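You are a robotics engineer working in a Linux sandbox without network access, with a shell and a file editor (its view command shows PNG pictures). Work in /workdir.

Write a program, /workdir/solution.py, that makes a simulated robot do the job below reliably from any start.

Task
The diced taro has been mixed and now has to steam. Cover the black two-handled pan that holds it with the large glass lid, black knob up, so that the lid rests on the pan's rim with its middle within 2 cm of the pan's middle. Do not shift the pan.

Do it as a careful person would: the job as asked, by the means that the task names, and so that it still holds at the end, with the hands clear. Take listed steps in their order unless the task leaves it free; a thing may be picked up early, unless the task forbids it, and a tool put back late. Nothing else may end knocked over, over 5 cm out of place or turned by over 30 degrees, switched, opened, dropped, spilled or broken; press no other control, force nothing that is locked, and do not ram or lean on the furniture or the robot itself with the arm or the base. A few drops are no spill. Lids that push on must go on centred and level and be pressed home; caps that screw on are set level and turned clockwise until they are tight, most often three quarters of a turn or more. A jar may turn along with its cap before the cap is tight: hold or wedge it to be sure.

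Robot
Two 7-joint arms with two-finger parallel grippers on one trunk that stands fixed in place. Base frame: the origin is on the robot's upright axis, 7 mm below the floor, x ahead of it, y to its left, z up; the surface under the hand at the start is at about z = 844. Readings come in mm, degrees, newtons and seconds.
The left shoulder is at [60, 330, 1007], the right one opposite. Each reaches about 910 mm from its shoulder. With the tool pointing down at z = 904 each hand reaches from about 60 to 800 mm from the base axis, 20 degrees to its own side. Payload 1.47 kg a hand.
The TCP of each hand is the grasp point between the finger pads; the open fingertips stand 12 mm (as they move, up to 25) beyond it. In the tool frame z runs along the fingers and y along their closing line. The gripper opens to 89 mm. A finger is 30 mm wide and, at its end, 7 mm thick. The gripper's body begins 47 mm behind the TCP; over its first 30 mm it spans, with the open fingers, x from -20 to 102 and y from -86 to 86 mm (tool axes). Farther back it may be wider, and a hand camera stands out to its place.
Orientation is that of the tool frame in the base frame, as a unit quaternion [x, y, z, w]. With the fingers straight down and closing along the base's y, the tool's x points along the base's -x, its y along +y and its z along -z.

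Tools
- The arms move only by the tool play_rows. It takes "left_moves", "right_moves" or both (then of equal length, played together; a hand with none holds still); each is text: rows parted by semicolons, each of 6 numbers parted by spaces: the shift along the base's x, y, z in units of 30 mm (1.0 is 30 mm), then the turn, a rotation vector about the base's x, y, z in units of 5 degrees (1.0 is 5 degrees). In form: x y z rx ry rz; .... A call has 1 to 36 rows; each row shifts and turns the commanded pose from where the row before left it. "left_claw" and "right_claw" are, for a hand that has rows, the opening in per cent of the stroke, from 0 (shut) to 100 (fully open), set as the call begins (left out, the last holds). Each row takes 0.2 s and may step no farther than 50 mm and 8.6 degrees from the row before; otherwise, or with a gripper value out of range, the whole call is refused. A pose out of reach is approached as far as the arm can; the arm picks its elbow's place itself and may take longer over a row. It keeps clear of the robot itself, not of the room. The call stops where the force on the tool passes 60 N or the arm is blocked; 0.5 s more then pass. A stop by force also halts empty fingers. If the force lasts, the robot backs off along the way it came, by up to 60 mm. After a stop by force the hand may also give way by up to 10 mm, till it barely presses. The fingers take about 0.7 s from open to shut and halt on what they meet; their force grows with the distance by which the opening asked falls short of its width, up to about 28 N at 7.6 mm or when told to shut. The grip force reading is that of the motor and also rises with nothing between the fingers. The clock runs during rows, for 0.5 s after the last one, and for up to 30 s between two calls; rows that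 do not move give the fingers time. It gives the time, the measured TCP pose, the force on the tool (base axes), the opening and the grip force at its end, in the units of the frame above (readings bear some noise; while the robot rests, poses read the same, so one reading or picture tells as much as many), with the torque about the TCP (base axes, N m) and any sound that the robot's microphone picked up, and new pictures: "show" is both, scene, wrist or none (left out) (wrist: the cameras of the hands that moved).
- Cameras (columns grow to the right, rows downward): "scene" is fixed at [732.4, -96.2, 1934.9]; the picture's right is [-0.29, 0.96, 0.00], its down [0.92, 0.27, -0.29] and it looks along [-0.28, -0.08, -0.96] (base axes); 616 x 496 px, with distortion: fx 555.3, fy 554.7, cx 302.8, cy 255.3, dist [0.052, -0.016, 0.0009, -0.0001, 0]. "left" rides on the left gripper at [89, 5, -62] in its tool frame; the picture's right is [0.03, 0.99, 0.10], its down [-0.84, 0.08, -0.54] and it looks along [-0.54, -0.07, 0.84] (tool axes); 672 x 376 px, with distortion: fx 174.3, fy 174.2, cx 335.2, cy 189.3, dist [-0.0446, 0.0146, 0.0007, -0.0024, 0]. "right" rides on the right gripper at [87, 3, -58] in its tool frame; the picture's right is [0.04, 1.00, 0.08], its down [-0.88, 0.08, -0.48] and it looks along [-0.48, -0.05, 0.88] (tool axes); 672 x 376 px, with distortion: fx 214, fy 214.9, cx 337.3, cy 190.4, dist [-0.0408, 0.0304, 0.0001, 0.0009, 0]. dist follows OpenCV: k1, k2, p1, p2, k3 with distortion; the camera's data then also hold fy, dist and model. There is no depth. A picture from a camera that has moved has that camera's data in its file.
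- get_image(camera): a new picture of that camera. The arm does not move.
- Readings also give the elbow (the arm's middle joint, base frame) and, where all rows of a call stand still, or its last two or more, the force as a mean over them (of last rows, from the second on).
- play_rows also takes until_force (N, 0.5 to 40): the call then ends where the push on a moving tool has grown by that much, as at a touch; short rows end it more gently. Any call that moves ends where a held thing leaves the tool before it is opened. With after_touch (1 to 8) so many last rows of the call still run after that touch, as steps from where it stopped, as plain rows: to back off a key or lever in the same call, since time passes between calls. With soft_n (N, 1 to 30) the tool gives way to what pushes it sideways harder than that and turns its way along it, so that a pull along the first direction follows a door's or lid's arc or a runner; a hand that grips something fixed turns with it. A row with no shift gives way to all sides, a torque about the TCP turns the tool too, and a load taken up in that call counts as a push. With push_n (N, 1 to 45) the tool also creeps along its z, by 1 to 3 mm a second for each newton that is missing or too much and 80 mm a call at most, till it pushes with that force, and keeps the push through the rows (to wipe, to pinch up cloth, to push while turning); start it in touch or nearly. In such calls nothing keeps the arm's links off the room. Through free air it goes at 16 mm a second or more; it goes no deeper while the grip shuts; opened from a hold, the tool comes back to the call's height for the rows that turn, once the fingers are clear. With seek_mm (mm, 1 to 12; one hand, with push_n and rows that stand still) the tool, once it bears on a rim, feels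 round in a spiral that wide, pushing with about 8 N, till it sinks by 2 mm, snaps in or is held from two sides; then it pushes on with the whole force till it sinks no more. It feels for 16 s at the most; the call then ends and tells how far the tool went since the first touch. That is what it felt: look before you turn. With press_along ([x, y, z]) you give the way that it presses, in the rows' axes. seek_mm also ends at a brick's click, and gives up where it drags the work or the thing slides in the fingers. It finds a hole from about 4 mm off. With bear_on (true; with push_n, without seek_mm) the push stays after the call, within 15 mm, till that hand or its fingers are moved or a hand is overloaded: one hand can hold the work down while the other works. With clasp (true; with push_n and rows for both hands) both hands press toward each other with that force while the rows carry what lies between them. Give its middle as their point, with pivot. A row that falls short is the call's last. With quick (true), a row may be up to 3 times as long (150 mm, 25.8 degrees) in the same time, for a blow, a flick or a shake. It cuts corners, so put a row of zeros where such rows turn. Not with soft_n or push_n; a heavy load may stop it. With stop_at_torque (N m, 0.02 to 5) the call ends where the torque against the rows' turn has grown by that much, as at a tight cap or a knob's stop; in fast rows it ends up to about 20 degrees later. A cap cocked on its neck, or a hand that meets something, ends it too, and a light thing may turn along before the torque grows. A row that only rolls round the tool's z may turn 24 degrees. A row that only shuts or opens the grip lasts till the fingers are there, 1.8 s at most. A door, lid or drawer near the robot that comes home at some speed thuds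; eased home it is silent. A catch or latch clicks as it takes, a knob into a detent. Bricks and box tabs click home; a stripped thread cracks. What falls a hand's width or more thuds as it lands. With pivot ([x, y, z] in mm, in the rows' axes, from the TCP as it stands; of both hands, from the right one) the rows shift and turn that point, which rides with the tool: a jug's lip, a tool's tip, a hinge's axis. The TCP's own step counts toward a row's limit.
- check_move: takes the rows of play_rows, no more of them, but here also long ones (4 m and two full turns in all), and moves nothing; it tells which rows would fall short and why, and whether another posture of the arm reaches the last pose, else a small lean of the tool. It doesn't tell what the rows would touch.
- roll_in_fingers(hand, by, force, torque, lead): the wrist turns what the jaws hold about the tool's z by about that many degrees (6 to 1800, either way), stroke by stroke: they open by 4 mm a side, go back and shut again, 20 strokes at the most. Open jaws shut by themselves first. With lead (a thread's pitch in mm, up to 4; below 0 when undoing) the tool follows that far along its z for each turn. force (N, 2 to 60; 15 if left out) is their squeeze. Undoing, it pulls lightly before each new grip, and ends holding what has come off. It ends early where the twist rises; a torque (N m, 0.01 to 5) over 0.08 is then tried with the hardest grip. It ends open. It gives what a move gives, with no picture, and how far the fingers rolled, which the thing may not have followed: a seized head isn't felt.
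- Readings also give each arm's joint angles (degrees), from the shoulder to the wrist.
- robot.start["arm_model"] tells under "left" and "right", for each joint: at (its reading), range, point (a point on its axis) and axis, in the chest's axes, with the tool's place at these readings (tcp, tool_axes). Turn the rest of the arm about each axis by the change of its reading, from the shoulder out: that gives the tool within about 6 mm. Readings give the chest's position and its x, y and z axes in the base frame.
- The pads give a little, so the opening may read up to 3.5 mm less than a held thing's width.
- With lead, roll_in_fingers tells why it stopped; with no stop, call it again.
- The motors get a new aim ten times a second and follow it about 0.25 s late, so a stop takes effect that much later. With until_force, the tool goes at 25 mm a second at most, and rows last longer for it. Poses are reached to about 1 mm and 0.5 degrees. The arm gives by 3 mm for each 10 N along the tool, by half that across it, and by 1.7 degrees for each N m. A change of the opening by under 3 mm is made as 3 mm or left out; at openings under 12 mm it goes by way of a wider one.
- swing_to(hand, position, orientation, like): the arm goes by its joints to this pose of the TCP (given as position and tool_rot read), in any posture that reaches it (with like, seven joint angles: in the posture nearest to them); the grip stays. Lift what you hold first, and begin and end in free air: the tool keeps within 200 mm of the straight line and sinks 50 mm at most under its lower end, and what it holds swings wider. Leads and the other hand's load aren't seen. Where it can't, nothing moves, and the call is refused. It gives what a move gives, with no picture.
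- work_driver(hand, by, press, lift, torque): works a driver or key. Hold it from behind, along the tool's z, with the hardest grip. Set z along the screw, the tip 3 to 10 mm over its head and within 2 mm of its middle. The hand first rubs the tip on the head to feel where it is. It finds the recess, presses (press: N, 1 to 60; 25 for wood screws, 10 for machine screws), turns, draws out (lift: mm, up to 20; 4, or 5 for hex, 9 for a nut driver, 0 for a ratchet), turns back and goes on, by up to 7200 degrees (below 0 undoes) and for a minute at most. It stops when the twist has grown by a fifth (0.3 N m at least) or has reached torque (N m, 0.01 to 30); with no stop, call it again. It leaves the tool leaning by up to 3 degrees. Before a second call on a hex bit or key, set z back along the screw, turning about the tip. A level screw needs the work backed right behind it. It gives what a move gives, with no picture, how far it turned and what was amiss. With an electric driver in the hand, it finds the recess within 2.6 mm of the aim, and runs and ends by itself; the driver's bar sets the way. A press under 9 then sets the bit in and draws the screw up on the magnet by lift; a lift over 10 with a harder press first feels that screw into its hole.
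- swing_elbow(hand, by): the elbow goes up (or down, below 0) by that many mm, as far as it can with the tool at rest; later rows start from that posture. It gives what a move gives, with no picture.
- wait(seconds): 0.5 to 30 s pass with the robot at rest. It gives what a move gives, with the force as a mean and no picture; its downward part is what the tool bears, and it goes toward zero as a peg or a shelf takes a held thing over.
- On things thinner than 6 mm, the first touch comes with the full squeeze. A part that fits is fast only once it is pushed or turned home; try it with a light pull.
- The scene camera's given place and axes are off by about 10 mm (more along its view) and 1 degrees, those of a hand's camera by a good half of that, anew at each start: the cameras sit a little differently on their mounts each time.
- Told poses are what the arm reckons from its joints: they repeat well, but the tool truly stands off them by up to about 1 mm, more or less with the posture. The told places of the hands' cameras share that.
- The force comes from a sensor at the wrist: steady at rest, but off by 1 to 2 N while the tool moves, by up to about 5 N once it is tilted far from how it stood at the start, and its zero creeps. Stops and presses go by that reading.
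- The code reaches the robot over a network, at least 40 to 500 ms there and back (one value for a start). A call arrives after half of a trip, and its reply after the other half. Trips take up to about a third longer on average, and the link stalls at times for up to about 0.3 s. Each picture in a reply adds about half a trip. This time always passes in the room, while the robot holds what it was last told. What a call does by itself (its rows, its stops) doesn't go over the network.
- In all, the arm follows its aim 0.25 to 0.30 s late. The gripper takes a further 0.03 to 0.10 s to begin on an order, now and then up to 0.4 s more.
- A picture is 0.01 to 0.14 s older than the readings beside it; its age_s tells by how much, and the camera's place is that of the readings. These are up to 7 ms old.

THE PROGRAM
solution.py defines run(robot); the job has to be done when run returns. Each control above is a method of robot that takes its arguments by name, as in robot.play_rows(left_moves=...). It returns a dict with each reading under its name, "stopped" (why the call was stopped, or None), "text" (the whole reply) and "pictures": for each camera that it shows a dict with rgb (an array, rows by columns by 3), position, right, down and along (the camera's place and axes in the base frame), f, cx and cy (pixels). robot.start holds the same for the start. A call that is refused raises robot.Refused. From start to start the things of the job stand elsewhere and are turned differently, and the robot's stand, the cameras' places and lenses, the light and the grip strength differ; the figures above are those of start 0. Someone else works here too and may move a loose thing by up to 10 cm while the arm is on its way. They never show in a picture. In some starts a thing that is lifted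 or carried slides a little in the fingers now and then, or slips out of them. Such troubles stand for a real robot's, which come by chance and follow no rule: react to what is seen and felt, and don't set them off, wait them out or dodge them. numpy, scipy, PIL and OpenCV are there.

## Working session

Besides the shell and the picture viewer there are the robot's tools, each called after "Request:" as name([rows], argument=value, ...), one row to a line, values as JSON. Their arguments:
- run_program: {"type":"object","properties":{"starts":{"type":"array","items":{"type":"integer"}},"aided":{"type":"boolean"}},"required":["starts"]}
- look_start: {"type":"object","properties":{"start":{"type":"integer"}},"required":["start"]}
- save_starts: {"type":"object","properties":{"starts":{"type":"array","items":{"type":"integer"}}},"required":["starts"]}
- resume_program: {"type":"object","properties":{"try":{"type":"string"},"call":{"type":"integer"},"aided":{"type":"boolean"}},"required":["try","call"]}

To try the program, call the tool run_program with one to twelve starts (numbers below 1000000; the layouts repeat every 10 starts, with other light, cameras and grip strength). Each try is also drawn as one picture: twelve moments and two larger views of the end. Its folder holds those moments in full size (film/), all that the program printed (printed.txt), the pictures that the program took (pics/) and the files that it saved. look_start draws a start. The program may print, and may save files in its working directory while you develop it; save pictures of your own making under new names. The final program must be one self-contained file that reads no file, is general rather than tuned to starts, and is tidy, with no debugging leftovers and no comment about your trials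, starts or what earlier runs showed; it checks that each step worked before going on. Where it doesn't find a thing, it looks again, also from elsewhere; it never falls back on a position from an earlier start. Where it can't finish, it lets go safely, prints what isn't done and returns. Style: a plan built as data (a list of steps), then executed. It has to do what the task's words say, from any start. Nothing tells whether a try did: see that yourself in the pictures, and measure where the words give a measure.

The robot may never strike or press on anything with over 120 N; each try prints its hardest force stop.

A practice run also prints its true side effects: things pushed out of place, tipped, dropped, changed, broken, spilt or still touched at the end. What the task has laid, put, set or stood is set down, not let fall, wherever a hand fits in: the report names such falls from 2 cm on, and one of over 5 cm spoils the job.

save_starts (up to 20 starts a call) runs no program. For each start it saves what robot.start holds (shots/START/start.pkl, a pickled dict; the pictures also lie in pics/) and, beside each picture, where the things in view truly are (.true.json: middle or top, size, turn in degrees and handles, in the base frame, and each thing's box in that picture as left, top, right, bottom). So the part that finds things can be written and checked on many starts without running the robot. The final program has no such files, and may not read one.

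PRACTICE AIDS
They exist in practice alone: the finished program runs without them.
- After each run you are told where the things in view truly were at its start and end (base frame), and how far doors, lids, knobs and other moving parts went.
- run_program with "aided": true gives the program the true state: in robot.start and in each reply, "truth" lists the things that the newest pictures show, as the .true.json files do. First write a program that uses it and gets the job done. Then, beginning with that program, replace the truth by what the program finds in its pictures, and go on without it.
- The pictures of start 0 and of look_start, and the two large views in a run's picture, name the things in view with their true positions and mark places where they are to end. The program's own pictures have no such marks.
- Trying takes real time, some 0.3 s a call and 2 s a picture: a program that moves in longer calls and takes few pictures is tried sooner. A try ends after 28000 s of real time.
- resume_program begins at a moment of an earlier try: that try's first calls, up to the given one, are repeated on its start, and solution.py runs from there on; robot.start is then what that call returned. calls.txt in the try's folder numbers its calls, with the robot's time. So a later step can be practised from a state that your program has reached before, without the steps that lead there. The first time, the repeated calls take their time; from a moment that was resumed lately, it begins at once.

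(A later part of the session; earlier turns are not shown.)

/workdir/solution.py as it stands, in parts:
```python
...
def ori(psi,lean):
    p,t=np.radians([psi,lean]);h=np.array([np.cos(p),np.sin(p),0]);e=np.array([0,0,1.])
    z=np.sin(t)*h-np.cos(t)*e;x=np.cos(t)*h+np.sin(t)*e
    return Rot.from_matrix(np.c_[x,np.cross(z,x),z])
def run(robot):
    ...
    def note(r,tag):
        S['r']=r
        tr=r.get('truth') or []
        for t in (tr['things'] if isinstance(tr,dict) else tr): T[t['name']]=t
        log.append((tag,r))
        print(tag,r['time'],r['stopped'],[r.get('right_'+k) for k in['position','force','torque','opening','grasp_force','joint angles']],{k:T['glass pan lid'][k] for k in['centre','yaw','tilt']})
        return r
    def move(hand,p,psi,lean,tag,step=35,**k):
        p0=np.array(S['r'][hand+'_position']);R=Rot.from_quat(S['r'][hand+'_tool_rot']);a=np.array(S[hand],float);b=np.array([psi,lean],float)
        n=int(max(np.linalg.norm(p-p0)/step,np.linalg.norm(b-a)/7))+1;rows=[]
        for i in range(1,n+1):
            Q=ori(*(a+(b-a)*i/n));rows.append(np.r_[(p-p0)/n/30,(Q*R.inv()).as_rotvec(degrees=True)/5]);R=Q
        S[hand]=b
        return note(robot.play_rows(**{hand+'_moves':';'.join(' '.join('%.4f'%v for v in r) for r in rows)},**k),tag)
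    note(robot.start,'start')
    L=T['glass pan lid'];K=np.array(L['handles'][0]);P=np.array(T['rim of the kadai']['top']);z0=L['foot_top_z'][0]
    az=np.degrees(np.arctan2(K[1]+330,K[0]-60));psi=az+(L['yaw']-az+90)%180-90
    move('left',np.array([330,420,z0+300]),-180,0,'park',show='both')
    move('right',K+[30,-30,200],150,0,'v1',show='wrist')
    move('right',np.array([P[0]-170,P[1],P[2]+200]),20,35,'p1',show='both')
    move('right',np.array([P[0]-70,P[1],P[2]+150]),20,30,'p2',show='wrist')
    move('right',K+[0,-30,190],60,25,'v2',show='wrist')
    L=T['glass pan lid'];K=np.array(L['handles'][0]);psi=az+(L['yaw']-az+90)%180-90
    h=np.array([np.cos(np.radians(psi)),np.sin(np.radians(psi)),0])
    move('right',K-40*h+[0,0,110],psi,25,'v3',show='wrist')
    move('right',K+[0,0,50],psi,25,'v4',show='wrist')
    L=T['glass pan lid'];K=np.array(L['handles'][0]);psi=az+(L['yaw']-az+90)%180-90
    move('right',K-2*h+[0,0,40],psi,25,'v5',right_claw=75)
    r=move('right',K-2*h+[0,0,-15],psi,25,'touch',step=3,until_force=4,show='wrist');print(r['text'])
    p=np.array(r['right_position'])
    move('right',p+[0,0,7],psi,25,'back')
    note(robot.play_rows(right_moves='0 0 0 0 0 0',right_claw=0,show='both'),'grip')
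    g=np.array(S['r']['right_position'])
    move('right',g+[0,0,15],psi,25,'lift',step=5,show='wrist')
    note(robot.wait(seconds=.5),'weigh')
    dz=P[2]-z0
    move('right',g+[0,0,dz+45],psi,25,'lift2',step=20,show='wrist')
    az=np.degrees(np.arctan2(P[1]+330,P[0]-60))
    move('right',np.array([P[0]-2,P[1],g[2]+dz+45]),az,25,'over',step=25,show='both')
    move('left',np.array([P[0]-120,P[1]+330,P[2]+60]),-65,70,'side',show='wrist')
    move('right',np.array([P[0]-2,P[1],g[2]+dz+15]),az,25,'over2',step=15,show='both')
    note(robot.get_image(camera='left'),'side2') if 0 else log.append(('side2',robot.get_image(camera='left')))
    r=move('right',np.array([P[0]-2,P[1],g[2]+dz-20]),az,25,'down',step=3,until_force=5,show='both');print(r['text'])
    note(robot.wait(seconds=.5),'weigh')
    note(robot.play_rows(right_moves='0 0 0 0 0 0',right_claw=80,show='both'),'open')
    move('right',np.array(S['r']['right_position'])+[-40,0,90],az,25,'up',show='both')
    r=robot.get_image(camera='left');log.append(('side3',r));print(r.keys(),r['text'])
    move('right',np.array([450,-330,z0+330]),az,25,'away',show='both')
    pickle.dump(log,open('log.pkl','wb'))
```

View /workdir/pics/a.png

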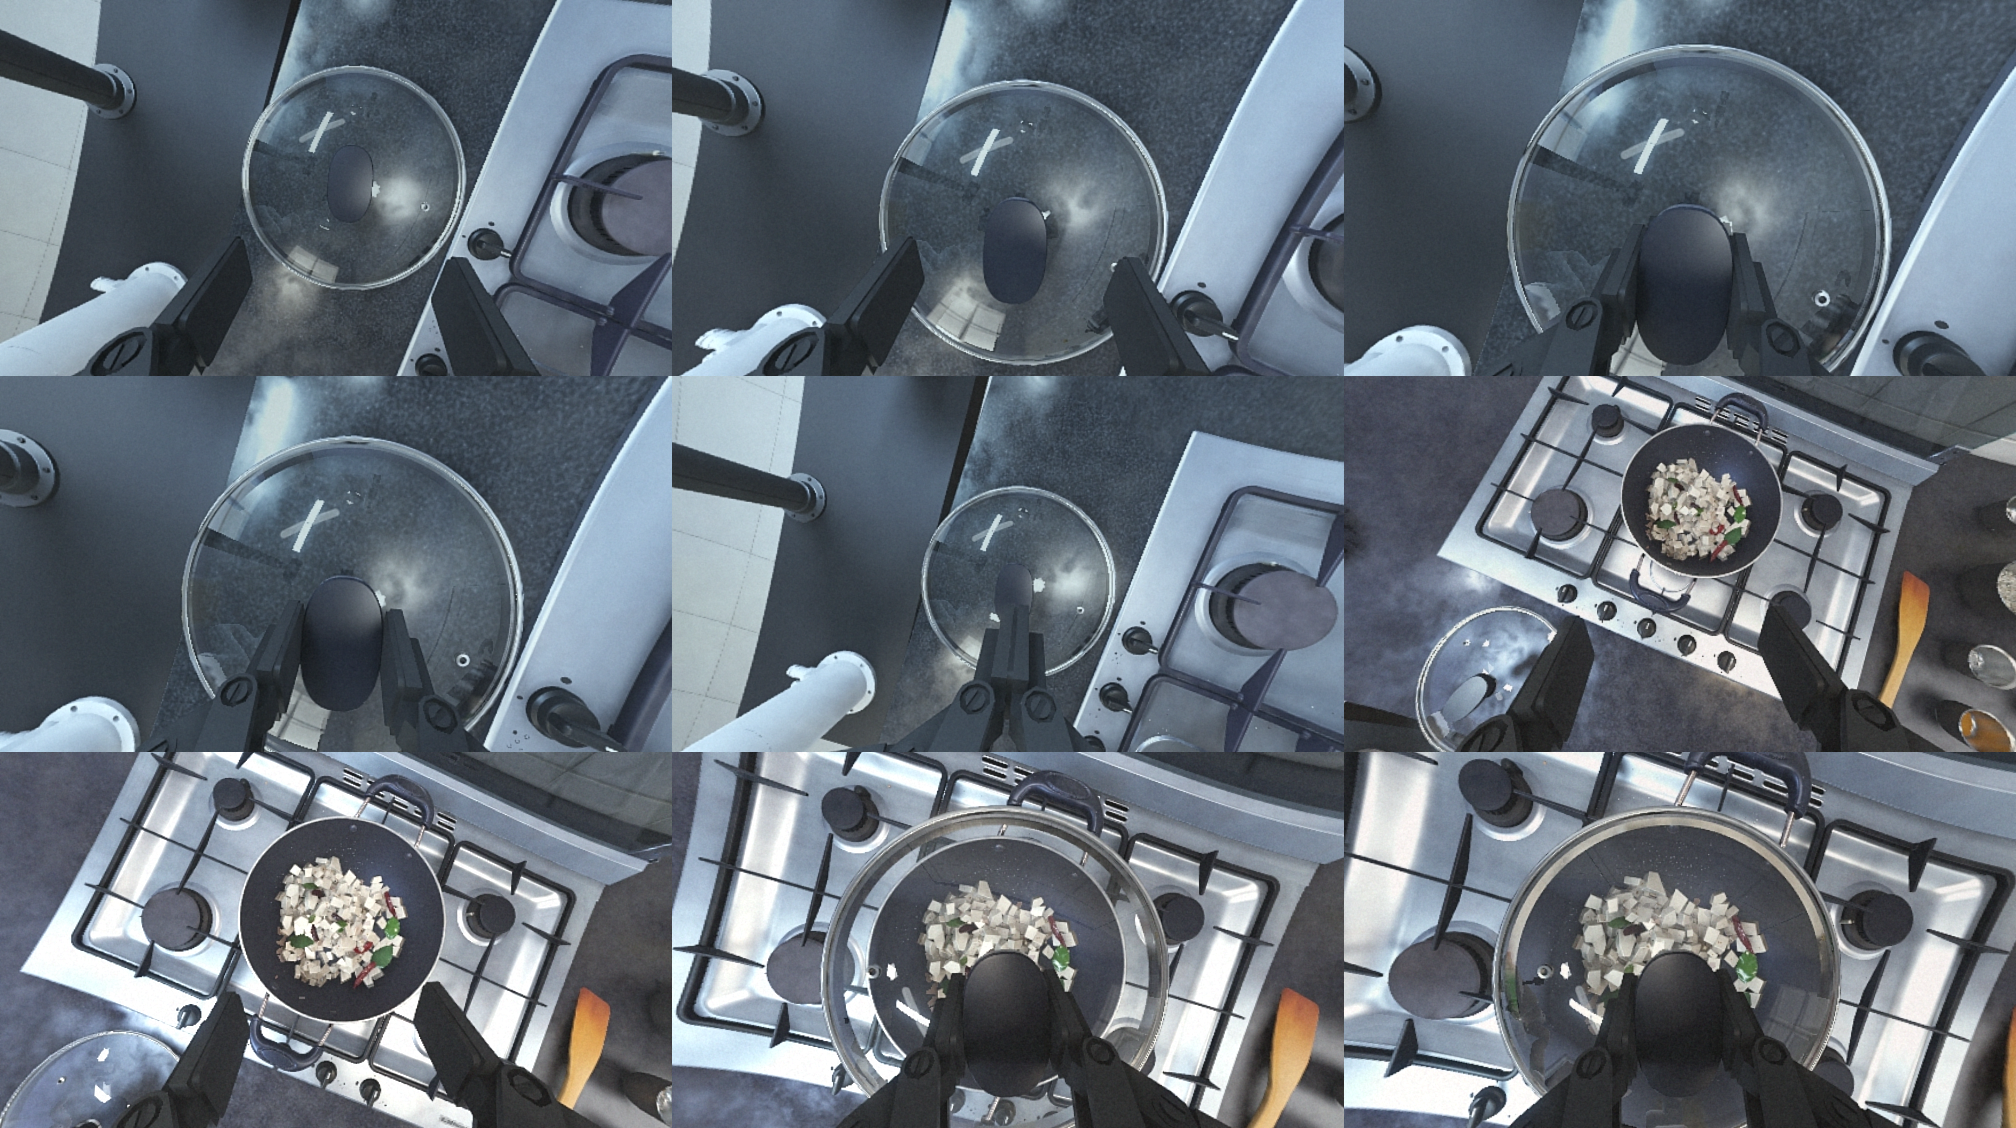

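```bash
cd /workdir; python3 - <<'E'
s=open('solution.py').read()
head=s[:s.index("    note(robot.start,'start')")]
head=head.replace("        print(tag,r['time'],r['stopped'],[r.get('right_'+k) for k in['position','force','torque','opening','grasp_force','joint angles']],{k:T['glass pan lid'][k] for k in['centre','yaw','tilt']})",
"        print(tag,r['time'],(r['stopped'] or '')[11:60],[r.get('right_'+k) for k in['position','force','opening','grasp_force']],[T['glass pan lid'][k] for k in['centre','yaw','tilt']],T['rim of the kadai']['top'],file=F,flush=True)\n        log[-1][1]['T']={k:T[k] for k in ['glass pan lid','rim of the kadai']}").replace("log=[];","log=[];F=open('notes.txt','w');")
body='''    note(robot.start,'start')
    L=T['glass pan lid'];K=np.array(L['handles'][0]);P=np.array(T['rim of the kadai']['top']);z0=L['foot_top_z'][0]
    def hv(a): return np.array([np.cos(np.radians(a)),np.sin(np.radians(a)),0])
    def view(c,psi,lean,tag,show='wrist'): return move('right',c-ori(psi,lean).apply([88,0,-60]),psi,lean,tag,show=show)
    move('left',np.array([330,420,z0+300]),-180,0,'park',show='both')
    ap=np.degrees(np.arctan2(P[1]+330,P[0]-60))
    view(P-170*hv(ap-25)+[0,0,290],ap+65,25,'p1','both')
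    view(P-170*hv(ap+25)+[0,0,290],ap-65,25,'p2')
    view(P-0*hv(ap)+[0,0,220],ap,25,'p3')
    for k in range(3):
        L=T['glass pan lid'];K=np.array(L['handles'][0]);az=np.degrees(np.arctan2(K[1]+330,K[0]-60))
        view(K+[80,-100,250],az,25,'l1')
        for j in range(3):
            L=T['glass pan lid'];K=np.array(L['handles'][0]);psi=az+(L['yaw']-az+90)%180-90;h=hv(psi)
            view(K+[0,0,200],az,25,'l2')
            move('right',K-2*h+[0,0,50],psi,25,'l3',show='wrist',right_claw=100)
            if np.linalg.norm(K-T['glass pan lid']['handles'][0])<3: break
        r=move('right',K-2*h+[0,0,-15],psi,25,'touch',step=3,until_force=3,show='wrist',right_claw=72)
        move('right',np.array(r['right_position'])+[0,0,5],psi,25,'back')
        note(robot.play_rows(right_moves='0 0 0 0 0 0',right_claw=0,show='wrist'),'grip')
        g=np.array(S['r']['right_position'])
        r=move('right',g+[0,0,15],psi,25,'lift',step=5,show='wrist')
        if T['glass pan lid']['foot_top_z'][0]>z0+11: break
        move('right',np.array(r['right_position'])-[0,0,T['glass pan lid']['foot_top_z'][0]-z0],psi,25,'setback',step=3,until_force=5)
        note(robot.play_rows(right_moves='0 0 0 0 0 0',right_claw=100),'open')
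        move('right',g+[0,0,70],psi,25,'up')
    P=np.array(T['rim of the kadai']['top']);dz=P[2]-z0
    move('right',g+[0,0,dz+45],psi,25,'lift2',step=20,show='wrist')
    move('right',np.array([P[0]-2,P[1],g[2]+dz+45]),ap,25,'over',step=25,show='both')
    r=move('right',np.array([P[0]-2,P[1],g[2]+dz-10]),ap,25,'down',step=3,until_force=5,show='wrist')
    note(robot.play_rows(right_moves='0 0 0 0 0 0',right_claw=100),'open')
    move('right',np.array(S['r']['right_position'])+[-15,0,50],ap,25,'up')
    view(P+[0,0,220],ap,25,'e1')
    view(P-220*hv(ap)+[0,0,250],ap,35,'e2','both')
    pickle.dump(log,open('log.pkl','wb'))
'''
open('solution.py','w').write(head+body)
E
cp solution.py collect.py
```

```text
(no output)
```

Request:
run_program(starts=[0,1,2,3,4,5,7,8,9,16,18,12], aided=true)

```text
start 0: the program ran to its end; ended at 50 s after 18 calls; force stops 0; side effects: none; picture: runs/003_start0/film.png
truly, at the start (base frame, mm): glass pan lid middle [336.0, -26.0, 877.0], turned -78.0 degrees; rim of the kadai top [729.0, -227.0, 947.0], turned -172.0 degrees; front left burner knob middle [501.0, -49.0, 860.0], turned to 0.0 degrees (shut 0.0, open 180.0); back left burner knob middle [497.0, -131.0, 860.0], turned to 0.0 degrees (shut 0.0, open 180.0); back right burner knob middle [489.0, -293.0, 860.0], turned to 0.0 degrees (shut 0.0, open 180.0); large burner cap middle [640.0, 36.0, 856.0], turned -93.0 degrees; middle burner knob middle [493.0, -212.0, 860.0], turned to 0.0 degrees (shut 0.0, open 180.0); front right burner knob middle [484.0, -375.0, 860.0], turned to 0.0 degrees (shut 0.0, open 180.0)
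truly, at the end (base frame, mm): glass pan lid middle [731.0, -226.0, 979.0], turned -172.0 degrees; rim of the kadai top [729.0, -226.0, 947.0], turned -172.0 degrees; back right burner knob middle [489.0, -293.0, 860.0], turned to 0.0 degrees (shut 0.0, open 180.0); middle burner knob middle [493.0, -212.0, 860.0], turned to 0.0 degrees (shut 0.0, open 180.0); front right burner knob middle [484.0, -375.0, 860.0], turned to 0.0 degrees (shut 0.0, open 180.0); back left burner knob middle [497.0, -131.0, 860.0], turned to 0.0 degrees (shut 0.0, open 180.0); trivet middle [357.0, 415.0, 853.0], turned -72.0 degrees; black kadai pan middle [729.0, -226.0, 921.0], turned -172.0 degrees; front left burner knob middle [501.0, -49.0, 860.0], turned to 0.0 degrees (shut 0.0, open 180.0); medium burner cap middle [613.0, -475.0, 856.0], turned -93.0 degrees; middle pan support middle [742.0, -225.0, 862.0], turned -93.0 degrees; dish cloth middle [427.0, 675.0, 857.0], its own corners [[405.0, 703.0, 845.0], [361.0, 638.0, 858.0], [396.0, 577.0, 847.0], [505.0, 679.0, 845.0]], 37% lying open; right pan support middle [729.0, -484.0, 862.0], turned -93.0 degrees; large burner cap middle [640.0, 36.0, 856.0], turned -93.0 degrees
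truly, parts that move: front left burner knob turns from 0 (shut) to 180 (open) degrees: 0 at the start, 0 to 0 on the way, 0 at the end; back left burner knob turns from 0 (shut) to 180 (open) degrees: 0 at the start, 0 to 0 on the way, 0 at the end; back right burner knob turns from 0 (shut) to 180 (open) degrees: 0 at the start, 0 to 0 on the way, 0 at the end; middle burner knob turns from 0 (shut) to 180 (open) degrees: 0 at the start, 0 to 0 on the way, 0 at the end; front right burner knob turns from 0 (shut) to 180 (open) degrees: 0 at the start, 0 to 0 on the way, 0 at the end; glass hob cover turns from 0 (shut) to 93 (open) degrees: 87.1 at the start, 87.1 to 87.1 on the way, 87.1 at the end

start 1: the program ran to its end; ended at 48 s after 20 calls; force stops 0; side effects: none; picture: runs/003_start1/film.png
truly, at the start (base frame, mm): glass pan lid middle [366.0, 54.0, 840.0], turned -100.0 degrees; rim of the kadai top [729.0, -179.0, 908.0], turned 163.0 degrees; front left burner knob middle [516.0, 11.0, 824.0], turned to 0.0 degrees (shut 0.0, open 180.0); back left burner knob middle [510.0, -68.0, 824.0], turned to 0.0 degrees (shut 0.0, open 180.0); middle burner knob middle [505.0, -147.0, 824.0], turned to 0.0 degrees (shut 0.0, open 180.0); back right burner knob middle [499.0, -226.0, 824.0], turned to 0.0 degrees (shut 0.0, open 180.0); front right burner knob middle [493.0, -305.0, 824.0], turned to 0.0 degrees (shut 0.0, open 180.0); large burner cap middle [654.0, 93.0, 820.0], turned -93.0 degrees; trivet middle [441.0, 412.0, 817.0], turned -126.0 degrees
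truly, at the end (base frame, mm): glass pan lid middle [730.0, -179.0, 940.0], turned -168.0 degrees; rim of the kadai top [729.0, -179.0, 908.0], turned 163.0 degrees; back right burner knob middle [499.0, -226.0, 824.0], turned to 0.0 degrees (shut 0.0, open 180.0); front right burner knob middle [493.0, -305.0, 824.0], turned to 0.0 degrees (shut 0.0, open 180.0); middle burner knob middle [505.0, -147.0, 824.0], turned to 0.0 degrees (shut 0.0, open 180.0); back left burner knob middle [510.0, -68.0, 824.0], turned to 0.0 degrees (shut 0.0, open 180.0); trivet middle [441.0, 412.0, 817.0], turned -126.0 degrees; black kadai pan middle [729.0, -179.0, 884.0], turned 163.0 degrees; medium burner cap middle [617.0, -404.0, 820.0], turned -94.0 degrees; front left burner knob middle [516.0, 11.0, 824.0], turned to 0.0 degrees (shut 0.0, open 180.0); middle pan support middle [747.0, -164.0, 826.0], turned -94.0 degrees; right pan support middle [729.0, -416.0, 826.0], turned -94.0 degrees; dish cloth middle [457.0, 716.0, 821.0], its own corners [[436.0, 744.0, 810.0], [392.0, 682.0, 822.0], [425.0, 622.0, 811.0], [533.0, 719.0, 810.0]], 37% lying open; large burner cap middle [654.0, 93.0, 820.0], turned -93.0 degrees
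truly, parts that move: front left burner knob turns from 0 (shut) to 180 (open) degrees: 0 at the start, 0 to 0 on the way, 0 at the end; back left burner knob turns from 0 (shut) to 180 (open) degrees: 0 at the start, 0 to 0 on the way, 0 at the end; middle burner knob turns from 0 (shut) to 180 (open) degrees: 0 at the start, 0 to 0 on the way, 0 at the end; back right burner knob turns from 0 (shut) to 180 (open) degrees: 0 at the start, 0 to 0 on the way, 0 at the end; front right burner knob turns from 0 (shut) to 180 (open) degrees: 0 at the start, 0 to 0 on the way, 0 at the end; glass hob cover turns from 0 (shut) to 93 (open) degrees: 87.2 at the start, 87.2 to 87.2 on the way, 87.2 at the end; oven door turns from 0 (shut) to 88 (open) degrees: -0 at the start, -0 to -0 on the way, -0 at the end

start 2: the program ran to its end; ended at 46 s after 18 calls; force stops 0; side effects: none; picture: runs/003_start2/film.png
truly, at the start (base frame, mm): glass pan lid middle [352.0, 143.0, 875.0], turned 97.0 degrees; rim of the kadai top [756.0, -130.0, 945.0], turned -92.0 degrees; middle burner knob middle [520.0, -118.0, 858.0], turned to 0.0 degrees (shut 0.0, open 180.0); back right burner knob middle [516.0, -199.0, 858.0], turned to 0.0 degrees (shut 0.0, open 180.0); back left burner knob middle [525.0, -37.0, 858.0], turned to 0.0 degrees (shut 0.0, open 180.0); front right burner knob middle [511.0, -280.0, 858.0], turned to 0.0 degrees (shut 0.0, open 180.0); front left burner knob middle [530.0, 45.0, 858.0], turned to 0.0 degrees (shut 0.0, open 180.0); trivet middle [441.0, 453.0, 852.0], turned -33.0 degrees; large burner cap middle [669.0, 129.0, 855.0], turned -93.0 degrees
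truly, at the end (base frame, mm): glass pan lid middle [757.0, -128.0, 977.0], turned 16.0 degrees; rim of the kadai top [756.0, -130.0, 945.0], turned -92.0 degrees; back right burner knob middle [516.0, -199.0, 858.0], turned to 0.0 degrees (shut 0.0, open 180.0); front right burner knob middle [511.0, -280.0, 858.0], turned to 0.0 degrees (shut 0.0, open 180.0); middle burner knob middle [520.0, -118.0, 858.0], turned to 0.0 degrees (shut 0.0, open 180.0); back left burner knob middle [525.0, -37.0, 858.0], turned to 0.0 degrees (shut 0.0, open 180.0); trivet middle [441.0, 453.0, 852.0], turned -33.0 degrees; black kadai pan middle [756.0, -130.0, 920.0], turned -92.0 degrees; medium burner cap middle [639.0, -380.0, 855.0], turned -93.0 degrees; front left burner knob middle [530.0, 45.0, 858.0], turned to 0.0 degrees (shut 0.0, open 180.0); middle pan support middle [769.0, -132.0, 861.0], turned -93.0 degrees; right pan support middle [754.0, -391.0, 861.0], turned -93.0 degrees; large burner cap middle [669.0, 129.0, 855.0], turned -93.0 degrees
truly, parts that move: middle burner knob turns from 0 (shut) to 180 (open) degrees: 0 at the start, 0 to 0 on the way, 0 at the end; back right burner knob turns from 0 (shut) to 180 (open) degrees: 0 at the start, 0 to 0 on the way, 0 at the end; back left burner knob turns from 0 (shut) to 180 (open) degrees: 0 at the start, 0 to 0 on the way, 0 at the end; front right burner knob turns from 0 (shut) to 180 (open) degrees: 0 at the start, 0 to 0 on the way, 0 at the end; front left burner knob turns from 0 (shut) to 180 (open) degrees: 0 at the start, 0 to 0 on the way, 0 at the end; glass hob cover turns from 0 (shut) to 93 (open) degrees: 90.8 at the start, 90.8 to 90.8 on the way, 90.8 at the end

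start 3: the program ran to its end; ended at 53 s after 18 calls; force stops 0; side effects: none; picture: runs/003_start3/film.png
truly, at the start (base frame, mm): glass pan lid middle [306.0, -9.0, 850.0], turned -6.0 degrees; rim of the kadai top [710.0, -62.0, 920.0], turned 17.0 degrees; front left burner knob middle [469.0, 92.0, 833.0], turned to 0.0 degrees (shut 0.0, open 180.0); back left burner knob middle [476.0, 12.0, 833.0], turned to 0.0 degrees (shut 0.0, open 180.0); back right burner knob middle [490.0, -149.0, 833.0], turned to 0.0 degrees (shut 0.0, open 180.0); front right burner knob middle [497.0, -229.0, 833.0], turned to 0.0 degrees (shut 0.0, open 180.0); middle burner knob middle [483.0, -68.0, 833.0], turned to 0.0 degrees (shut 0.0, open 180.0); large burner cap middle [594.0, 195.0, 830.0], turned -85.0 degrees; left pan support middle [707.0, 208.0, 836.0], turned -85.0 degrees
truly, at the end (base frame, mm): glass pan lid middle [710.0, -61.0, 952.0], turned 22.0 degrees; rim of the kadai top [710.0, -62.0, 920.0], turned 17.0 degrees; back right burner knob middle [490.0, -149.0, 833.0], turned to 0.0 degrees (shut 0.0, open 180.0); front right burner knob middle [497.0, -229.0, 833.0], turned to 0.0 degrees (shut 0.0, open 180.0); middle burner knob middle [483.0, -68.0, 833.0], turned to 0.0 degrees (shut 0.0, open 180.0); back left burner knob middle [476.0, 12.0, 833.0], turned to 0.0 degrees (shut 0.0, open 180.0); trivet middle [292.0, 487.0, 827.0], turned -43.0 degrees; black kadai pan middle [710.0, -62.0, 894.0], turned 17.0 degrees; medium burner cap middle [636.0, -309.0, 830.0], turned -85.0 degrees; front left burner knob middle [469.0, 92.0, 833.0], turned to 0.0 degrees (shut 0.0, open 180.0); middle pan support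 middle [729.0, -47.0, 836.0], turned -85.0 degrees; right pan support middle [751.0, -303.0, 836.0], turned -85.0 degrees; large burner cap middle [594.0, 195.0, 830.0], turned -85.0 degrees
truly, parts that move: front left burner knob turns from 0 (shut) to 180 (open) degrees: 0 at the start, 0 to 0 on the way, 0 at the end; back left burner knob turns from 0 (shut) to 180 (open) degrees: 0 at the start, 0 to 0 on the way, 0 at the end; back right burner knob turns from 0 (shut) to 180 (open) degrees: 0 at the start, 0 to 0 on the way, 0 at the end; front right burner knob turns from 0 (shut) to 180 (open) degrees: 0 at the start, 0 to 0 on the way, 0 at the end; middle burner knob turns from 0 (shut) to 180 (open) degrees: 0 at the start, 0 to 0 on the way, 0 at the end; glass hob cover turns from 0 (shut) to 93 (open) degrees: 89.3 at the start, 89.3 to 89.3 on the way, 89.3 at the end

start 4: the program ran to its end; ended at 57 s after 20 calls; force stops 0; side effects: none; picture: runs/003_start4/film.png
truly, at the start (base frame, mm): glass pan lid middle [351.0, -63.0, 861.0], turned -90.0 degrees; rim of the kadai top [760.0, -217.0, 930.0], turned 10.0 degrees; front right burner knob middle [512.0, -337.0, 844.0], turned to 0.0 degrees (shut 0.0, open 180.0); back right burner knob middle [519.0, -257.0, 844.0], turned to 0.0 degrees (shut 0.0, open 180.0); middle burner knob middle [525.0, -178.0, 844.0], turned to 0.0 degrees (shut 0.0, open 180.0); front left burner knob middle [539.0, -18.0, 844.0], turned to 0.0 degrees (shut 0.0, open 180.0); back left burner knob middle [532.0, -98.0, 844.0], turned to 0.0 degrees (shut 0.0, open 180.0); medium burner cap middle [635.0, -439.0, 841.0], turned -95.0 degrees; large burner cap middle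 [678.0, 62.0, 841.0], turned -95.0 degrees
truly, at the end (base frame, mm): glass pan lid middle [760.0, -218.0, 962.0], turned -171.0 degrees; rim of the kadai top [760.0, -217.0, 930.0], turned 10.0 degrees; back right burner knob middle [519.0, -257.0, 844.0], turned to 0.0 degrees (shut 0.0, open 180.0); front right burner knob middle [512.0, -337.0, 844.0], turned to 0.0 degrees (shut 0.0, open 180.0); middle burner knob middle [525.0, -178.0, 844.0], turned to 0.0 degrees (shut 0.0, open 180.0); back left burner knob middle [532.0, -98.0, 844.0], turned to 0.0 degrees (shut 0.0, open 180.0); trivet middle [405.0, 415.0, 838.0], turned -120.0 degrees; black kadai pan middle [760.0, -217.0, 905.0], turned 10.0 degrees; medium burner cap middle [635.0, -439.0, 841.0], turned -95.0 degrees; front left burner knob middle [539.0, -18.0, 844.0], turned to 0.0 degrees (shut 0.0, open 180.0); centre burner cap middle [758.0, -201.0, 841.0], turned -95.0 degrees; middle pan support middle [770.0, -199.0, 847.0], turned -95.0 degrees; right pan support middle [749.0, -453.0, 847.0], turned -95.0 degrees; dish cloth middle [489.0, 696.0, 842.0], its own corners [[469.0, 725.0, 830.0], [424.0, 662.0, 843.0], [456.0, 601.0, 831.0], [566.0, 698.0, 830.0]], 37% lying open; large burner cap middle [678.0, 62.0, 841.0], turned -95.0 degrees
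truly, parts that move: front right burner knob turns from 0 (shut) to 180 (open) degrees: 0 at the start, 0 to 0 on the way, 0 at the end; back right burner knob turns from 0 (shut) to 180 (open) degrees: 0 at the start, 0 to 0 on the way, 0 at the end; middle burner knob turns from 0 (shut) to 180 (open) degrees: 0 at the start, 0 to 0 on the way, 0 at the end; front left burner knob turns from 0 (shut) to 180 (open) degrees: 0 at the start, 0 to 0 on the way, 0 at the end; back left burner knob turns from 0 (shut) to 180 (open) degrees: 0 at the start, 0 to 0 on the way, 0 at the end; glass hob cover turns from 0 (shut) to 93 (open) degrees: 93 at the start, 93 to 93 on the way, 93 at the end

start 5: the program ran to its end; ended at 52 s after 18 calls; force stops 0; side effects: none; picture: runs/003_start5/film.png
truly, at the start (base frame, mm): glass pan lid middle [367.0, 3.0, 833.0], turned 59.0 degrees; rim of the kadai top [737.0, -129.0, 901.0], turned -31.0 degrees; back right burner knob middle [521.0, -214.0, 817.0], turned to 0.0 degrees (shut 0.0, open 180.0); middle burner knob middle [520.0, -135.0, 817.0], turned to 0.0 degrees (shut 0.0, open 180.0); front left burner knob middle [516.0, 22.0, 817.0], turned to 0.0 degrees (shut 0.0, open 180.0); front right burner knob middle [523.0, -292.0, 817.0], turned to 0.0 degrees (shut 0.0, open 180.0); back left burner knob middle [518.0, -56.0, 817.0], turned to 0.0 degrees (shut 0.0, open 180.0); large burner cap middle [643.0, 120.0, 813.0], turned -88.0 degrees; trivet middle [365.0, 401.0, 810.0], turned -118.0 degrees
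truly, at the end (base frame, mm): glass pan lid middle [739.0, -128.0, 932.0], turned 16.0 degrees; rim of the kadai top [737.0, -129.0, 901.0], turned -31.0 degrees; back right burner knob middle [521.0, -214.0, 817.0], turned to 0.0 degrees (shut 0.0, open 180.0); middle burner knob middle [520.0, -135.0, 817.0], turned to 0.0 degrees (shut 0.0, open 180.0); front right burner knob middle [523.0, -292.0, 817.0], turned to 0.0 degrees (shut 0.0, open 180.0); back left burner knob middle [518.0, -56.0, 817.0], turned to 0.0 degrees (shut 0.0, open 180.0); trivet middle [365.0, 401.0, 810.0], turned -118.0 degrees; black kadai pan middle [737.0, -129.0, 876.0], turned -31.0 degrees; front left burner knob middle [516.0, 22.0, 817.0], turned to 0.0 degrees (shut 0.0, open 180.0); medium burner cap middle [655.0, -379.0, 813.0], turned -89.0 degrees; middle pan support middle [761.0, -129.0, 819.0], turned -89.0 degrees; right pan support middle [767.0, -380.0, 819.0], turned -89.0 degrees; dish cloth middle [391.0, 714.0, 814.0], its own corners [[368.0, 740.0, 803.0], [331.0, 674.0, 815.0], [368.0, 618.0, 804.0], [466.0, 724.0, 803.0]], 37% lying open; large burner cap middle [643.0, 120.0, 813.0], turned -88.0 degrees
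truly, parts that move: back right burner knob turns from 0 (shut) to 180 (open) degrees: 0 at the start, 0 to 0 on the way, 0 at the end; middle burner knob turns from 0 (shut) to 180 (open) degrees: 0 at the start, 0 to 0 on the way, 0 at the end; front left burner knob turns from 0 (shut) to 180 (open) degrees: 0 at the start, 0 to 0 on the way, 0 at the end; front right burner knob turns from 0 (shut) to 180 (open) degrees: 0 at the start, 0 to 0 on the way, 0 at the end; back left burner knob turns from 0 (shut) to 180 (open) degrees: 0 at the start, 0 to 0 on the way, 0 at the end; glass hob cover turns from 0 (shut) to 93 (open) degrees: 86.6 at the start, 86.6 to 86.6 on the way, 86.6 at the end; oven door turns from 0 (shut) to 88 (open) degrees: -0 at the start, -0 to -0 on the way, -0 at the end

start 7: the program ran to its end; ended at 47 s after 18 calls; force stops 0; side effects: none; picture: runs/003_start7/film.png
truly, at the start (base frame, mm): glass pan lid middle [335.0, -11.0, 867.0], turned 157.0 degrees; rim of the kadai top [737.0, -77.0, 937.0], turned -140.0 degrees; front left burner knob middle [486.0, 83.0, 850.0], turned to 0.0 degrees (shut 0.0, open 180.0); back left burner knob middle [491.0, 2.0, 850.0], turned to 0.0 degrees (shut 0.0, open 180.0); middle burner knob middle [495.0, -80.0, 850.0], turned to 0.0 degrees (shut 0.0, open 180.0); back right burner knob middle [499.0, -161.0, 850.0], turned to 0.0 degrees (shut 0.0, open 180.0); front right burner knob middle [503.0, -243.0, 850.0], turned to 0.0 degrees (shut 0.0, open 180.0); large burner cap middle [610.0, 183.0, 846.0], turned -87.0 degrees; black kadai pan middle [737.0, -77.0, 911.0], turned -140.0 degrees; left pan support middle [726.0, 193.0, 852.0],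 turned -87.0 degrees
truly, at the end (base frame, mm): glass pan lid middle [737.0, -75.0, 969.0], turned -159.0 degrees; rim of the kadai top [737.0, -77.0, 937.0], turned -140.0 degrees; back right burner knob middle [499.0, -161.0, 850.0], turned to 0.0 degrees (shut 0.0, open 180.0); front right burner knob middle [503.0, -243.0, 850.0], turned to 0.0 degrees (shut 0.0, open 180.0); middle burner knob middle [495.0, -80.0, 850.0], turned to 0.0 degrees (shut 0.0, open 180.0); back left burner knob middle [491.0, 2.0, 850.0], turned to 0.0 degrees (shut 0.0, open 180.0); trivet middle [347.0, 483.0, 843.0], turned -33.0 degrees; black kadai pan middle [737.0, -77.0, 911.0], turned -140.0 degrees; medium burner cap middle [642.0, -329.0, 846.0], turned -87.0 degrees; front left burner knob middle [486.0, 83.0, 850.0], turned to 0.0 degrees (shut 0.0, open 180.0); middle pan support middle [745.0, -67.0, 852.0], turned -87.0 degrees; right pan support middle [758.0, -327.0, 852.0], turned -87.0 degrees; large burner cap middle [610.0, 183.0, 846.0], turned -87.0 degrees
truly, parts that move: front left burner knob turns from 0 (shut) to 180 (open) degrees: 0 at the start, 0 to 0 on the way, 0 at the end; back left burner knob turns from 0 (shut) to 180 (open) degrees: 0 at the start, 0 to 0 on the way, 0 at the end; middle burner knob turns from 0 (shut) to 180 (open) degrees: 0 at the start, 0 to 0 on the way, 0 at the end; back right burner knob turns from 0 (shut) to 180 (open) degrees: 0 at the start, 0 to 0 on the way, 0 at the end; front right burner knob turns from 0 (shut) to 180 (open) degrees: 0 at the start, 0 to 0 on the way, 0 at the end; glass hob cover turns from 0 (shut) to 93 (open) degrees: 87.3 at the start, 87.3 to 87.3 on the way, 87.3 at the end

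start 8: the program ran to its end; ended at 50 s after 18 calls; force stops 0; side effects: none; picture: runs/003_start8/film.png
truly, at the start (base frame, mm): glass pan lid middle [332.0, 50.0, 856.0], turned 69.0 degrees; rim of the kadai top [715.0, -163.0, 925.0], turned 153.0 degrees; middle burner knob middle [493.0, -146.0, 839.0], turned to 0.0 degrees (shut 0.0, open 180.0); back right burner knob middle [490.0, -227.0, 839.0], turned to 0.0 degrees (shut 0.0, open 180.0); back left burner knob middle [496.0, -66.0, 839.0], turned to 0.0 degrees (shut 0.0, open 180.0); front right burner knob middle [487.0, -307.0, 839.0], turned to 0.0 degrees (shut 0.0, open 180.0); front left burner knob middle [499.0, 15.0, 839.0], turned to 0.0 degrees (shut 0.0, open 180.0); trivet middle [344.0, 398.0, 833.0], turned -127.0 degrees; large burner cap middle [634.0, 102.0, 836.0], turned -92.0 degrees; black kadai pan middle [715.0, -163.0, 900.0], turned 153.0 degrees; medium burner cap middle [616.0, -404.0, 836.0], turned -92.0 degrees
truly, at the end (base frame, mm): glass pan lid middle [717.0, -162.0, 957.0], turned 15.0 degrees; rim of the kadai top [715.0, -163.0, 925.0], turned 153.0 degrees; back right burner knob middle [490.0, -227.0, 839.0], turned to 0.0 degrees (shut 0.0, open 180.0); middle burner knob middle [493.0, -146.0, 839.0], turned to 0.0 degrees (shut 0.0, open 180.0); front right burner knob middle [487.0, -307.0, 839.0], turned to 0.0 degrees (shut 0.0, open 180.0); back left burner knob middle [496.0, -66.0, 839.0], turned to 0.0 degrees (shut 0.0, open 180.0); trivet middle [344.0, 398.0, 833.0], turned -127.0 degrees; black kadai pan middle [715.0, -163.0, 900.0], turned 153.0 degrees; medium burner cap middle [616.0, -404.0, 836.0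], turned -92.0 degrees; front left burner knob middle [499.0, 15.0, 839.0], turned to 0.0 degrees (shut 0.0, open 180.0); middle pan support middle [740.0, -155.0, 842.0], turned -92.0 degrees; right pan support middle [730.0, -412.0, 842.0], turned -92.0 degrees; dish cloth middle [413.0, 730.0, 837.0], its own corners [[391.0, 757.0, 825.0], [349.0, 693.0, 837.0], [384.0, 633.0, 826.0], [490.0, 735.0, 825.0]], 37% lying open; large burner cap middle [634.0, 102.0, 836.0], turned -92.0 degrees
truly, parts that move: middle burner knob turns from 0 (shut) to 180 (open) degrees: 0 at the start, 0 to 0 on the way, 0 at the end; back right burner knob turns from 0 (shut) to 180 (open) degrees: 0 at the start, 0 to 0 on the way, 0 at the end; back left burner knob turns from 0 (shut) to 180 (open) degrees: 0 at the start, 0 to 0 on the way, 0 at the end; front right burner knob turns from 0 (shut) to 180 (open) degrees: 0 at the start, 0 to 0 on the way, 0 at the end; front left burner knob turns from 0 (shut) to 180 (open) degrees: 0 at the start, 0 to 0 on the way, 0 at the end; glass hob cover turns from 0 (shut) to 93 (open) degrees: 90.2 at the start, 90.2 to 90.2 on the way, 90.2 at the end

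start 9: the program ran to its end; ended at 45 s after 18 calls; force stops 0; side effects: none; picture: runs/003_start9/film.png
truly, at the start (base frame, mm): glass pan lid middle [366.0, -46.0, 856.0], turned -7.0 degrees; rim of the kadai top [763.0, -104.0, 924.0], turned 24.0 degrees; front right burner knob middle [544.0, -266.0, 839.0], turned to 0.0 degrees (shut 0.0, open 180.0); back right burner knob middle [536.0, -187.0, 839.0], turned to 0.0 degrees (shut 0.0, open 180.0); front left burner knob middle [512.0, 50.0, 839.0], turned to 0.0 degrees (shut 0.0, open 180.0); trivet middle [348.0, 310.0, 833.0], turned -109.0 degrees; middle burner knob middle [528.0, -108.0, 839.0], turned to 0.0 degrees (shut 0.0, open 180.0); back left burner knob middle [520.0, -29.0, 839.0], turned to 0.0 degrees (shut 0.0, open 180.0); large burner cap middle [633.0, 153.0, 836.0], turned -84.0 degrees; medium burner cap middle [684.0, -343.0, 836.0], turned -84.0 degrees; black kadai pan middle [763.0, -104.0, 899.0], turned 24.0 degrees
truly, at the end (base frame, mm): glass pan lid middle [366.0, -45.0, 856.0], turned -7.0 degrees; rim of the kadai top [763.0, -104.0, 924.0], turned 24.0 degrees; back right burner knob middle [536.0, -187.0, 839.0], turned to 0.0 degrees (shut 0.0, open 180.0); middle burner knob middle [528.0, -108.0, 839.0], turned to 0.0 degrees (shut 0.0, open 180.0); front right burner knob middle [544.0, -266.0, 839.0], turned to 0.0 degrees (shut 0.0, open 180.0); back left burner knob middle [520.0, -29.0, 839.0], turned to 0.0 degrees (shut 0.0, open 180.0); trivet middle [348.0, 310.0, 833.0], turned -109.0 degrees; black kadai pan middle [763.0, -104.0, 899.0], turned 24.0 degrees; front left burner knob middle [512.0, 50.0, 839.0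], turned to 0.0 degrees (shut 0.0, open 180.0); medium burner cap middle [684.0, -343.0, 836.0], turned -84.0 degrees; centre burner cap middle [759.0, -88.0, 836.0], turned -84.0 degrees; middle pan support middle [771.0, -83.0, 842.0], turned -84.0 degrees; right pan support middle [797.0, -335.0, 842.0], turned -84.0 degrees; dish cloth middle [331.0, 736.0, 837.0], its own corners [[306.0, 761.0, 825.0], [273.0, 692.0, 837.0], [316.0, 638.0, 827.0], [405.0, 752.0, 825.0]], 37% lying open; large burner cap middle [633.0, 153.0, 836.0], turned -84.0 degrees
truly, parts that move: front right burner knob turns from 0 (shut) to 180 (open) degrees: 0 at the start, 0 to 0 on the way, 0 at the end; back right burner knob turns from 0 (shut) to 180 (open) degrees: 0 at the start, 0 to 0 on the way, 0 at the end; front left burner knob turns from 0 (shut) to 180 (open) degrees: 0 at the start, 0 to 0 on the way, 0 at the end; middle burner knob turns from 0 (shut) to 180 (open) degrees: 0 at the start, 0 to 0 on the way, 0 at the end; back left burner knob turns from 0 (shut) to 180 (open) degrees: 0 at the start, 0 to 0 on the way, 0 at the end; glass hob cover turns from 0 (shut) to 93 (open) degrees: 93 at the start, 93 to 93 on the way, 93 at the end

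start 16: the program ran to its end; ended at 51 s after 18 calls; force stops 0; side effects: none; picture: runs/003_start16/film.png
truly, at the start (base frame, mm): glass pan lid middle [372.0, 92.0, 883.0], turned -22.0 degrees; rim of the kadai top [773.0, -160.0, 954.0], turned -91.0 degrees; front left burner knob middle [552.0, 28.0, 866.0], turned to 0.0 degrees (shut 0.0, open 180.0); back left burner knob middle [544.0, -55.0, 866.0], turned to 0.0 degrees (shut 0.0, open 180.0); back right burner knob middle [528.0, -219.0, 866.0], turned to 0.0 degrees (shut 0.0, open 180.0); middle burner knob middle [536.0, -137.0, 866.0], turned to 0.0 degrees (shut 0.0, open 180.0); front right burner knob middle [520.0, -301.0, 866.0], turned to 0.0 degrees (shut 0.0, open 180.0); large burner cap middle [696.0, 108.0, 862.0], turned -96.0 degrees
truly, at the end (base frame, mm): glass pan lid middle [774.0, -160.0, 987.0], turned 14.0 degrees; rim of the kadai top [773.0, -160.0, 954.0], turned -91.0 degrees; back right burner knob middle [528.0, -219.0, 866.0], turned to 0.0 degrees (shut 0.0, open 180.0); front right burner knob middle [520.0, -301.0, 866.0], turned to 0.0 degrees (shut 0.0, open 180.0); middle burner knob middle [536.0, -137.0, 866.0], turned to 0.0 degrees (shut 0.0, open 180.0); back left burner knob middle [544.0, -55.0, 866.0], turned to 0.0 degrees (shut 0.0, open 180.0); black kadai pan middle [773.0, -160.0, 928.0], turned -91.0 degrees; medium burner cap middle [646.0, -407.0, 862.0], turned -96.0 degrees; front left burner knob middle [552.0, 28.0, 866.0], turned to 0.0 degrees (shut 0.0, open 180.0); trivet middle [502.0, 518.0, 859.0], turned -106.0 degrees; middle pan support middle [788.0, -161.0, 868.0], turned -96.0 degrees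; right pan support middle [763.0, -423.0, 868.0], turned -96.0 degrees; large burner cap middle [696.0, 108.0, 862.0], turned -96.0 degrees
truly, parts that move: front left burner knob turns from 0 (shut) to 180 (open) degrees: 0 at the start, 0 to 0 on the way, 0 at the end; back left burner knob turns from 0 (shut) to 180 (open) degrees: 0 at the start, 0 to 0 on the way, 0 at the end; back right burner knob turns from 0 (shut) to 180 (open) degrees: 0 at the start, 0 to 0 on the way, 0 at the end; middle burner knob turns from 0 (shut) to 180 (open) degrees: 0 at the start, 0 to 0 on the way, 0 at the end; front right burner knob turns from 0 (shut) to 180 (open) degrees: 0 at the start, 0 to 0 on the way, 0 at the end; glass hob cover turns from 0 (shut) to 93 (open) degrees: 86.9 at the start, 86.9 to 86.9 on the way, 86.9 at the end

start 18: the program ran to its end; ended at 54 s after 18 calls; force stops 0; side effects: none; picture: runs/003_start18/film.png
truly, at the start (base frame, mm): glass pan lid middle [332.0, 50.0, 856.0], turned 69.0 degrees; rim of the kadai top [715.0, -163.0, 925.0], turned 153.0 degrees; front left burner knob middle [499.0, 15.0, 839.0], turned to 0.0 degrees (shut 0.0, open 180.0); back left burner knob middle [496.0, -66.0, 839.0], turned to 0.0 degrees (shut 0.0, open 180.0); back right burner knob middle [490.0, -227.0, 839.0], turned to 0.0 degrees (shut 0.0, open 180.0); middle burner knob middle [493.0, -146.0, 839.0], turned to 0.0 degrees (shut 0.0, open 180.0); large burner cap middle [634.0, 102.0, 836.0], turned -92.0 degrees; front right burner knob middle [487.0, -307.0, 839.0], turned to 0.0 degrees (shut 0.0, open 180.0); trivet middle [344.0, 398.0, 833.0], turned -127.0 degrees
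truly, at the end (base frame, mm): glass pan lid middle [717.0, -161.0, 957.0], turned 15.0 degrees; rim of the kadai top [716.0, -163.0, 925.0], turned 153.0 degrees; back right burner knob middle [490.0, -227.0, 839.0], turned to 0.0 degrees (shut 0.0, open 180.0); front right burner knob middle [487.0, -307.0, 839.0], turned to 0.0 degrees (shut 0.0, open 180.0); middle burner knob middle [493.0, -146.0, 839.0], turned to 0.0 degrees (shut 0.0, open 180.0); back left burner knob middle [496.0, -66.0, 839.0], turned to 0.0 degrees (shut 0.0, open 180.0); trivet middle [344.0, 398.0, 833.0], turned -127.0 degrees; black kadai pan middle [716.0, -163.0, 900.0], turned 153.0 degrees; medium burner cap middle [616.0, -404.0, 836.0], turned -92.0 degrees; front left burner knob middle [499.0, 15.0, 839.0], turned to 0.0 degrees (shut 0.0, open 180.0); middle pan support middle [740.0, -155.0, 842.0], turned -92.0 degrees; right pan support middle [730.0, -412.0, 842.0], turned -92.0 degrees; dish cloth middle [413.0, 730.0, 837.0], its own corners [[391.0, 757.0, 825.0], [349.0, 693.0, 837.0], [384.0, 633.0, 826.0], [490.0, 735.0, 825.0]], 37% lying open; large burner cap middle [634.0, 102.0, 836.0], turned -92.0 degrees
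truly, parts that move: front left burner knob turns from 0 (shut) to 180 (open) degrees: 0 at the start, 0 to 0 on the way, 0 at the end; back left burner knob turns from 0 (shut) to 180 (open) degrees: 0 at the start, 0 to 0 on the way, 0 at the end; back right burner knob turns from 0 (shut) to 180 (open) degrees: 0 at the start, 0 to 0 on the way, 0 at the end; middle burner knob turns from 0 (shut) to 180 (open) degrees: 0 at the start, 0 to 0 on the way, 0 at the end; front right burner knob turns from 0 (shut) to 180 (open) degrees: 0 at the start, 0 to 0 on the way, 0 at the end; glass hob cover turns from 0 (shut) to 93 (open) degrees: 90.2 at the start, 90.2 to 90.2 on the way, 90.2 at the end

start 12: the program ran to its end; ended at 51 s after 18 calls; force stops 0; side effects: none; picture: runs/003_start12/film.png
truly, at the start (base frame, mm): glass pan lid middle [352.0, 143.0, 875.0], turned 97.0 degrees; rim of the kadai top [756.0, -130.0, 945.0], turned -92.0 degrees; middle burner knob middle [520.0, -118.0, 858.0], turned to 0.0 degrees (shut 0.0, open 180.0); back right burner knob middle [516.0, -199.0, 858.0], turned to 0.0 degrees (shut 0.0, open 180.0); back left burner knob middle [525.0, -37.0, 858.0], turned to 0.0 degrees (shut 0.0, open 180.0); front left burner knob middle [530.0, 45.0, 858.0], turned to 0.0 degrees (shut 0.0, open 180.0); front right burner knob middle [511.0, -280.0, 858.0], turned to 0.0 degrees (shut 0.0, open 180.0)
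truly, at the end (base frame, mm): glass pan lid middle [757.0, -129.0, 977.0], turned 16.0 degrees; rim of the kadai top [756.0, -130.0, 945.0], turned -92.0 degrees; back right burner knob middle [516.0, -199.0, 858.0], turned to 0.0 degrees (shut 0.0, open 180.0); front right burner knob middle [511.0, -280.0, 858.0], turned to 0.0 degrees (shut 0.0, open 180.0); middle burner knob middle [520.0, -118.0, 858.0], turned to 0.0 degrees (shut 0.0, open 180.0); back left burner knob middle [525.0, -37.0, 858.0], turned to 0.0 degrees (shut 0.0, open 180.0); trivet middle [441.0, 453.0, 852.0], turned -33.0 degrees; black kadai pan middle [756.0, -130.0, 920.0], turned -92.0 degrees; medium burner cap middle [639.0, -380.0, 855.0], turned -93.0 degrees; front left burner knob middle [530.0, 45.0, 858.0], turned to 0.0 degrees (shut 0.0, open 180.0); middle pan support middle [769.0, -132.0, 861.0], turned -93.0 degrees; right pan support middle [754.0, -391.0, 861.0], turned -93.0 degrees; large burner cap middle [669.0, 129.0, 855.0], turned -93.0 degrees
truly, parts that move: middle burner knob turns from 0 (shut) to 180 (open) degrees: 0 at the start, 0 to 0 on the way, 0 at the end; back right burner knob turns from 0 (shut) to 180 (open) degrees: 0 at the start, 0 to 0 on the way, 0 at the end; back left burner knob turns from 0 (shut) to 180 (open) degrees: 0 at the start, 0 to 0 on the way, 0 at the end; front left burner knob turns from 0 (shut) to 180 (open) degrees: 0 at the start, 0 to 0 on the way, 0 at the end; front right burner knob turns from 0 (shut) to 180 (open) degrees: 0 at the start, 0 to 0 on the way, 0 at the end; glass hob cover turns from 0 (shut) to 93 (open) degrees: 90.8 at the start, 90.8 to 90.8 on the way, 90.8 at the end
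```

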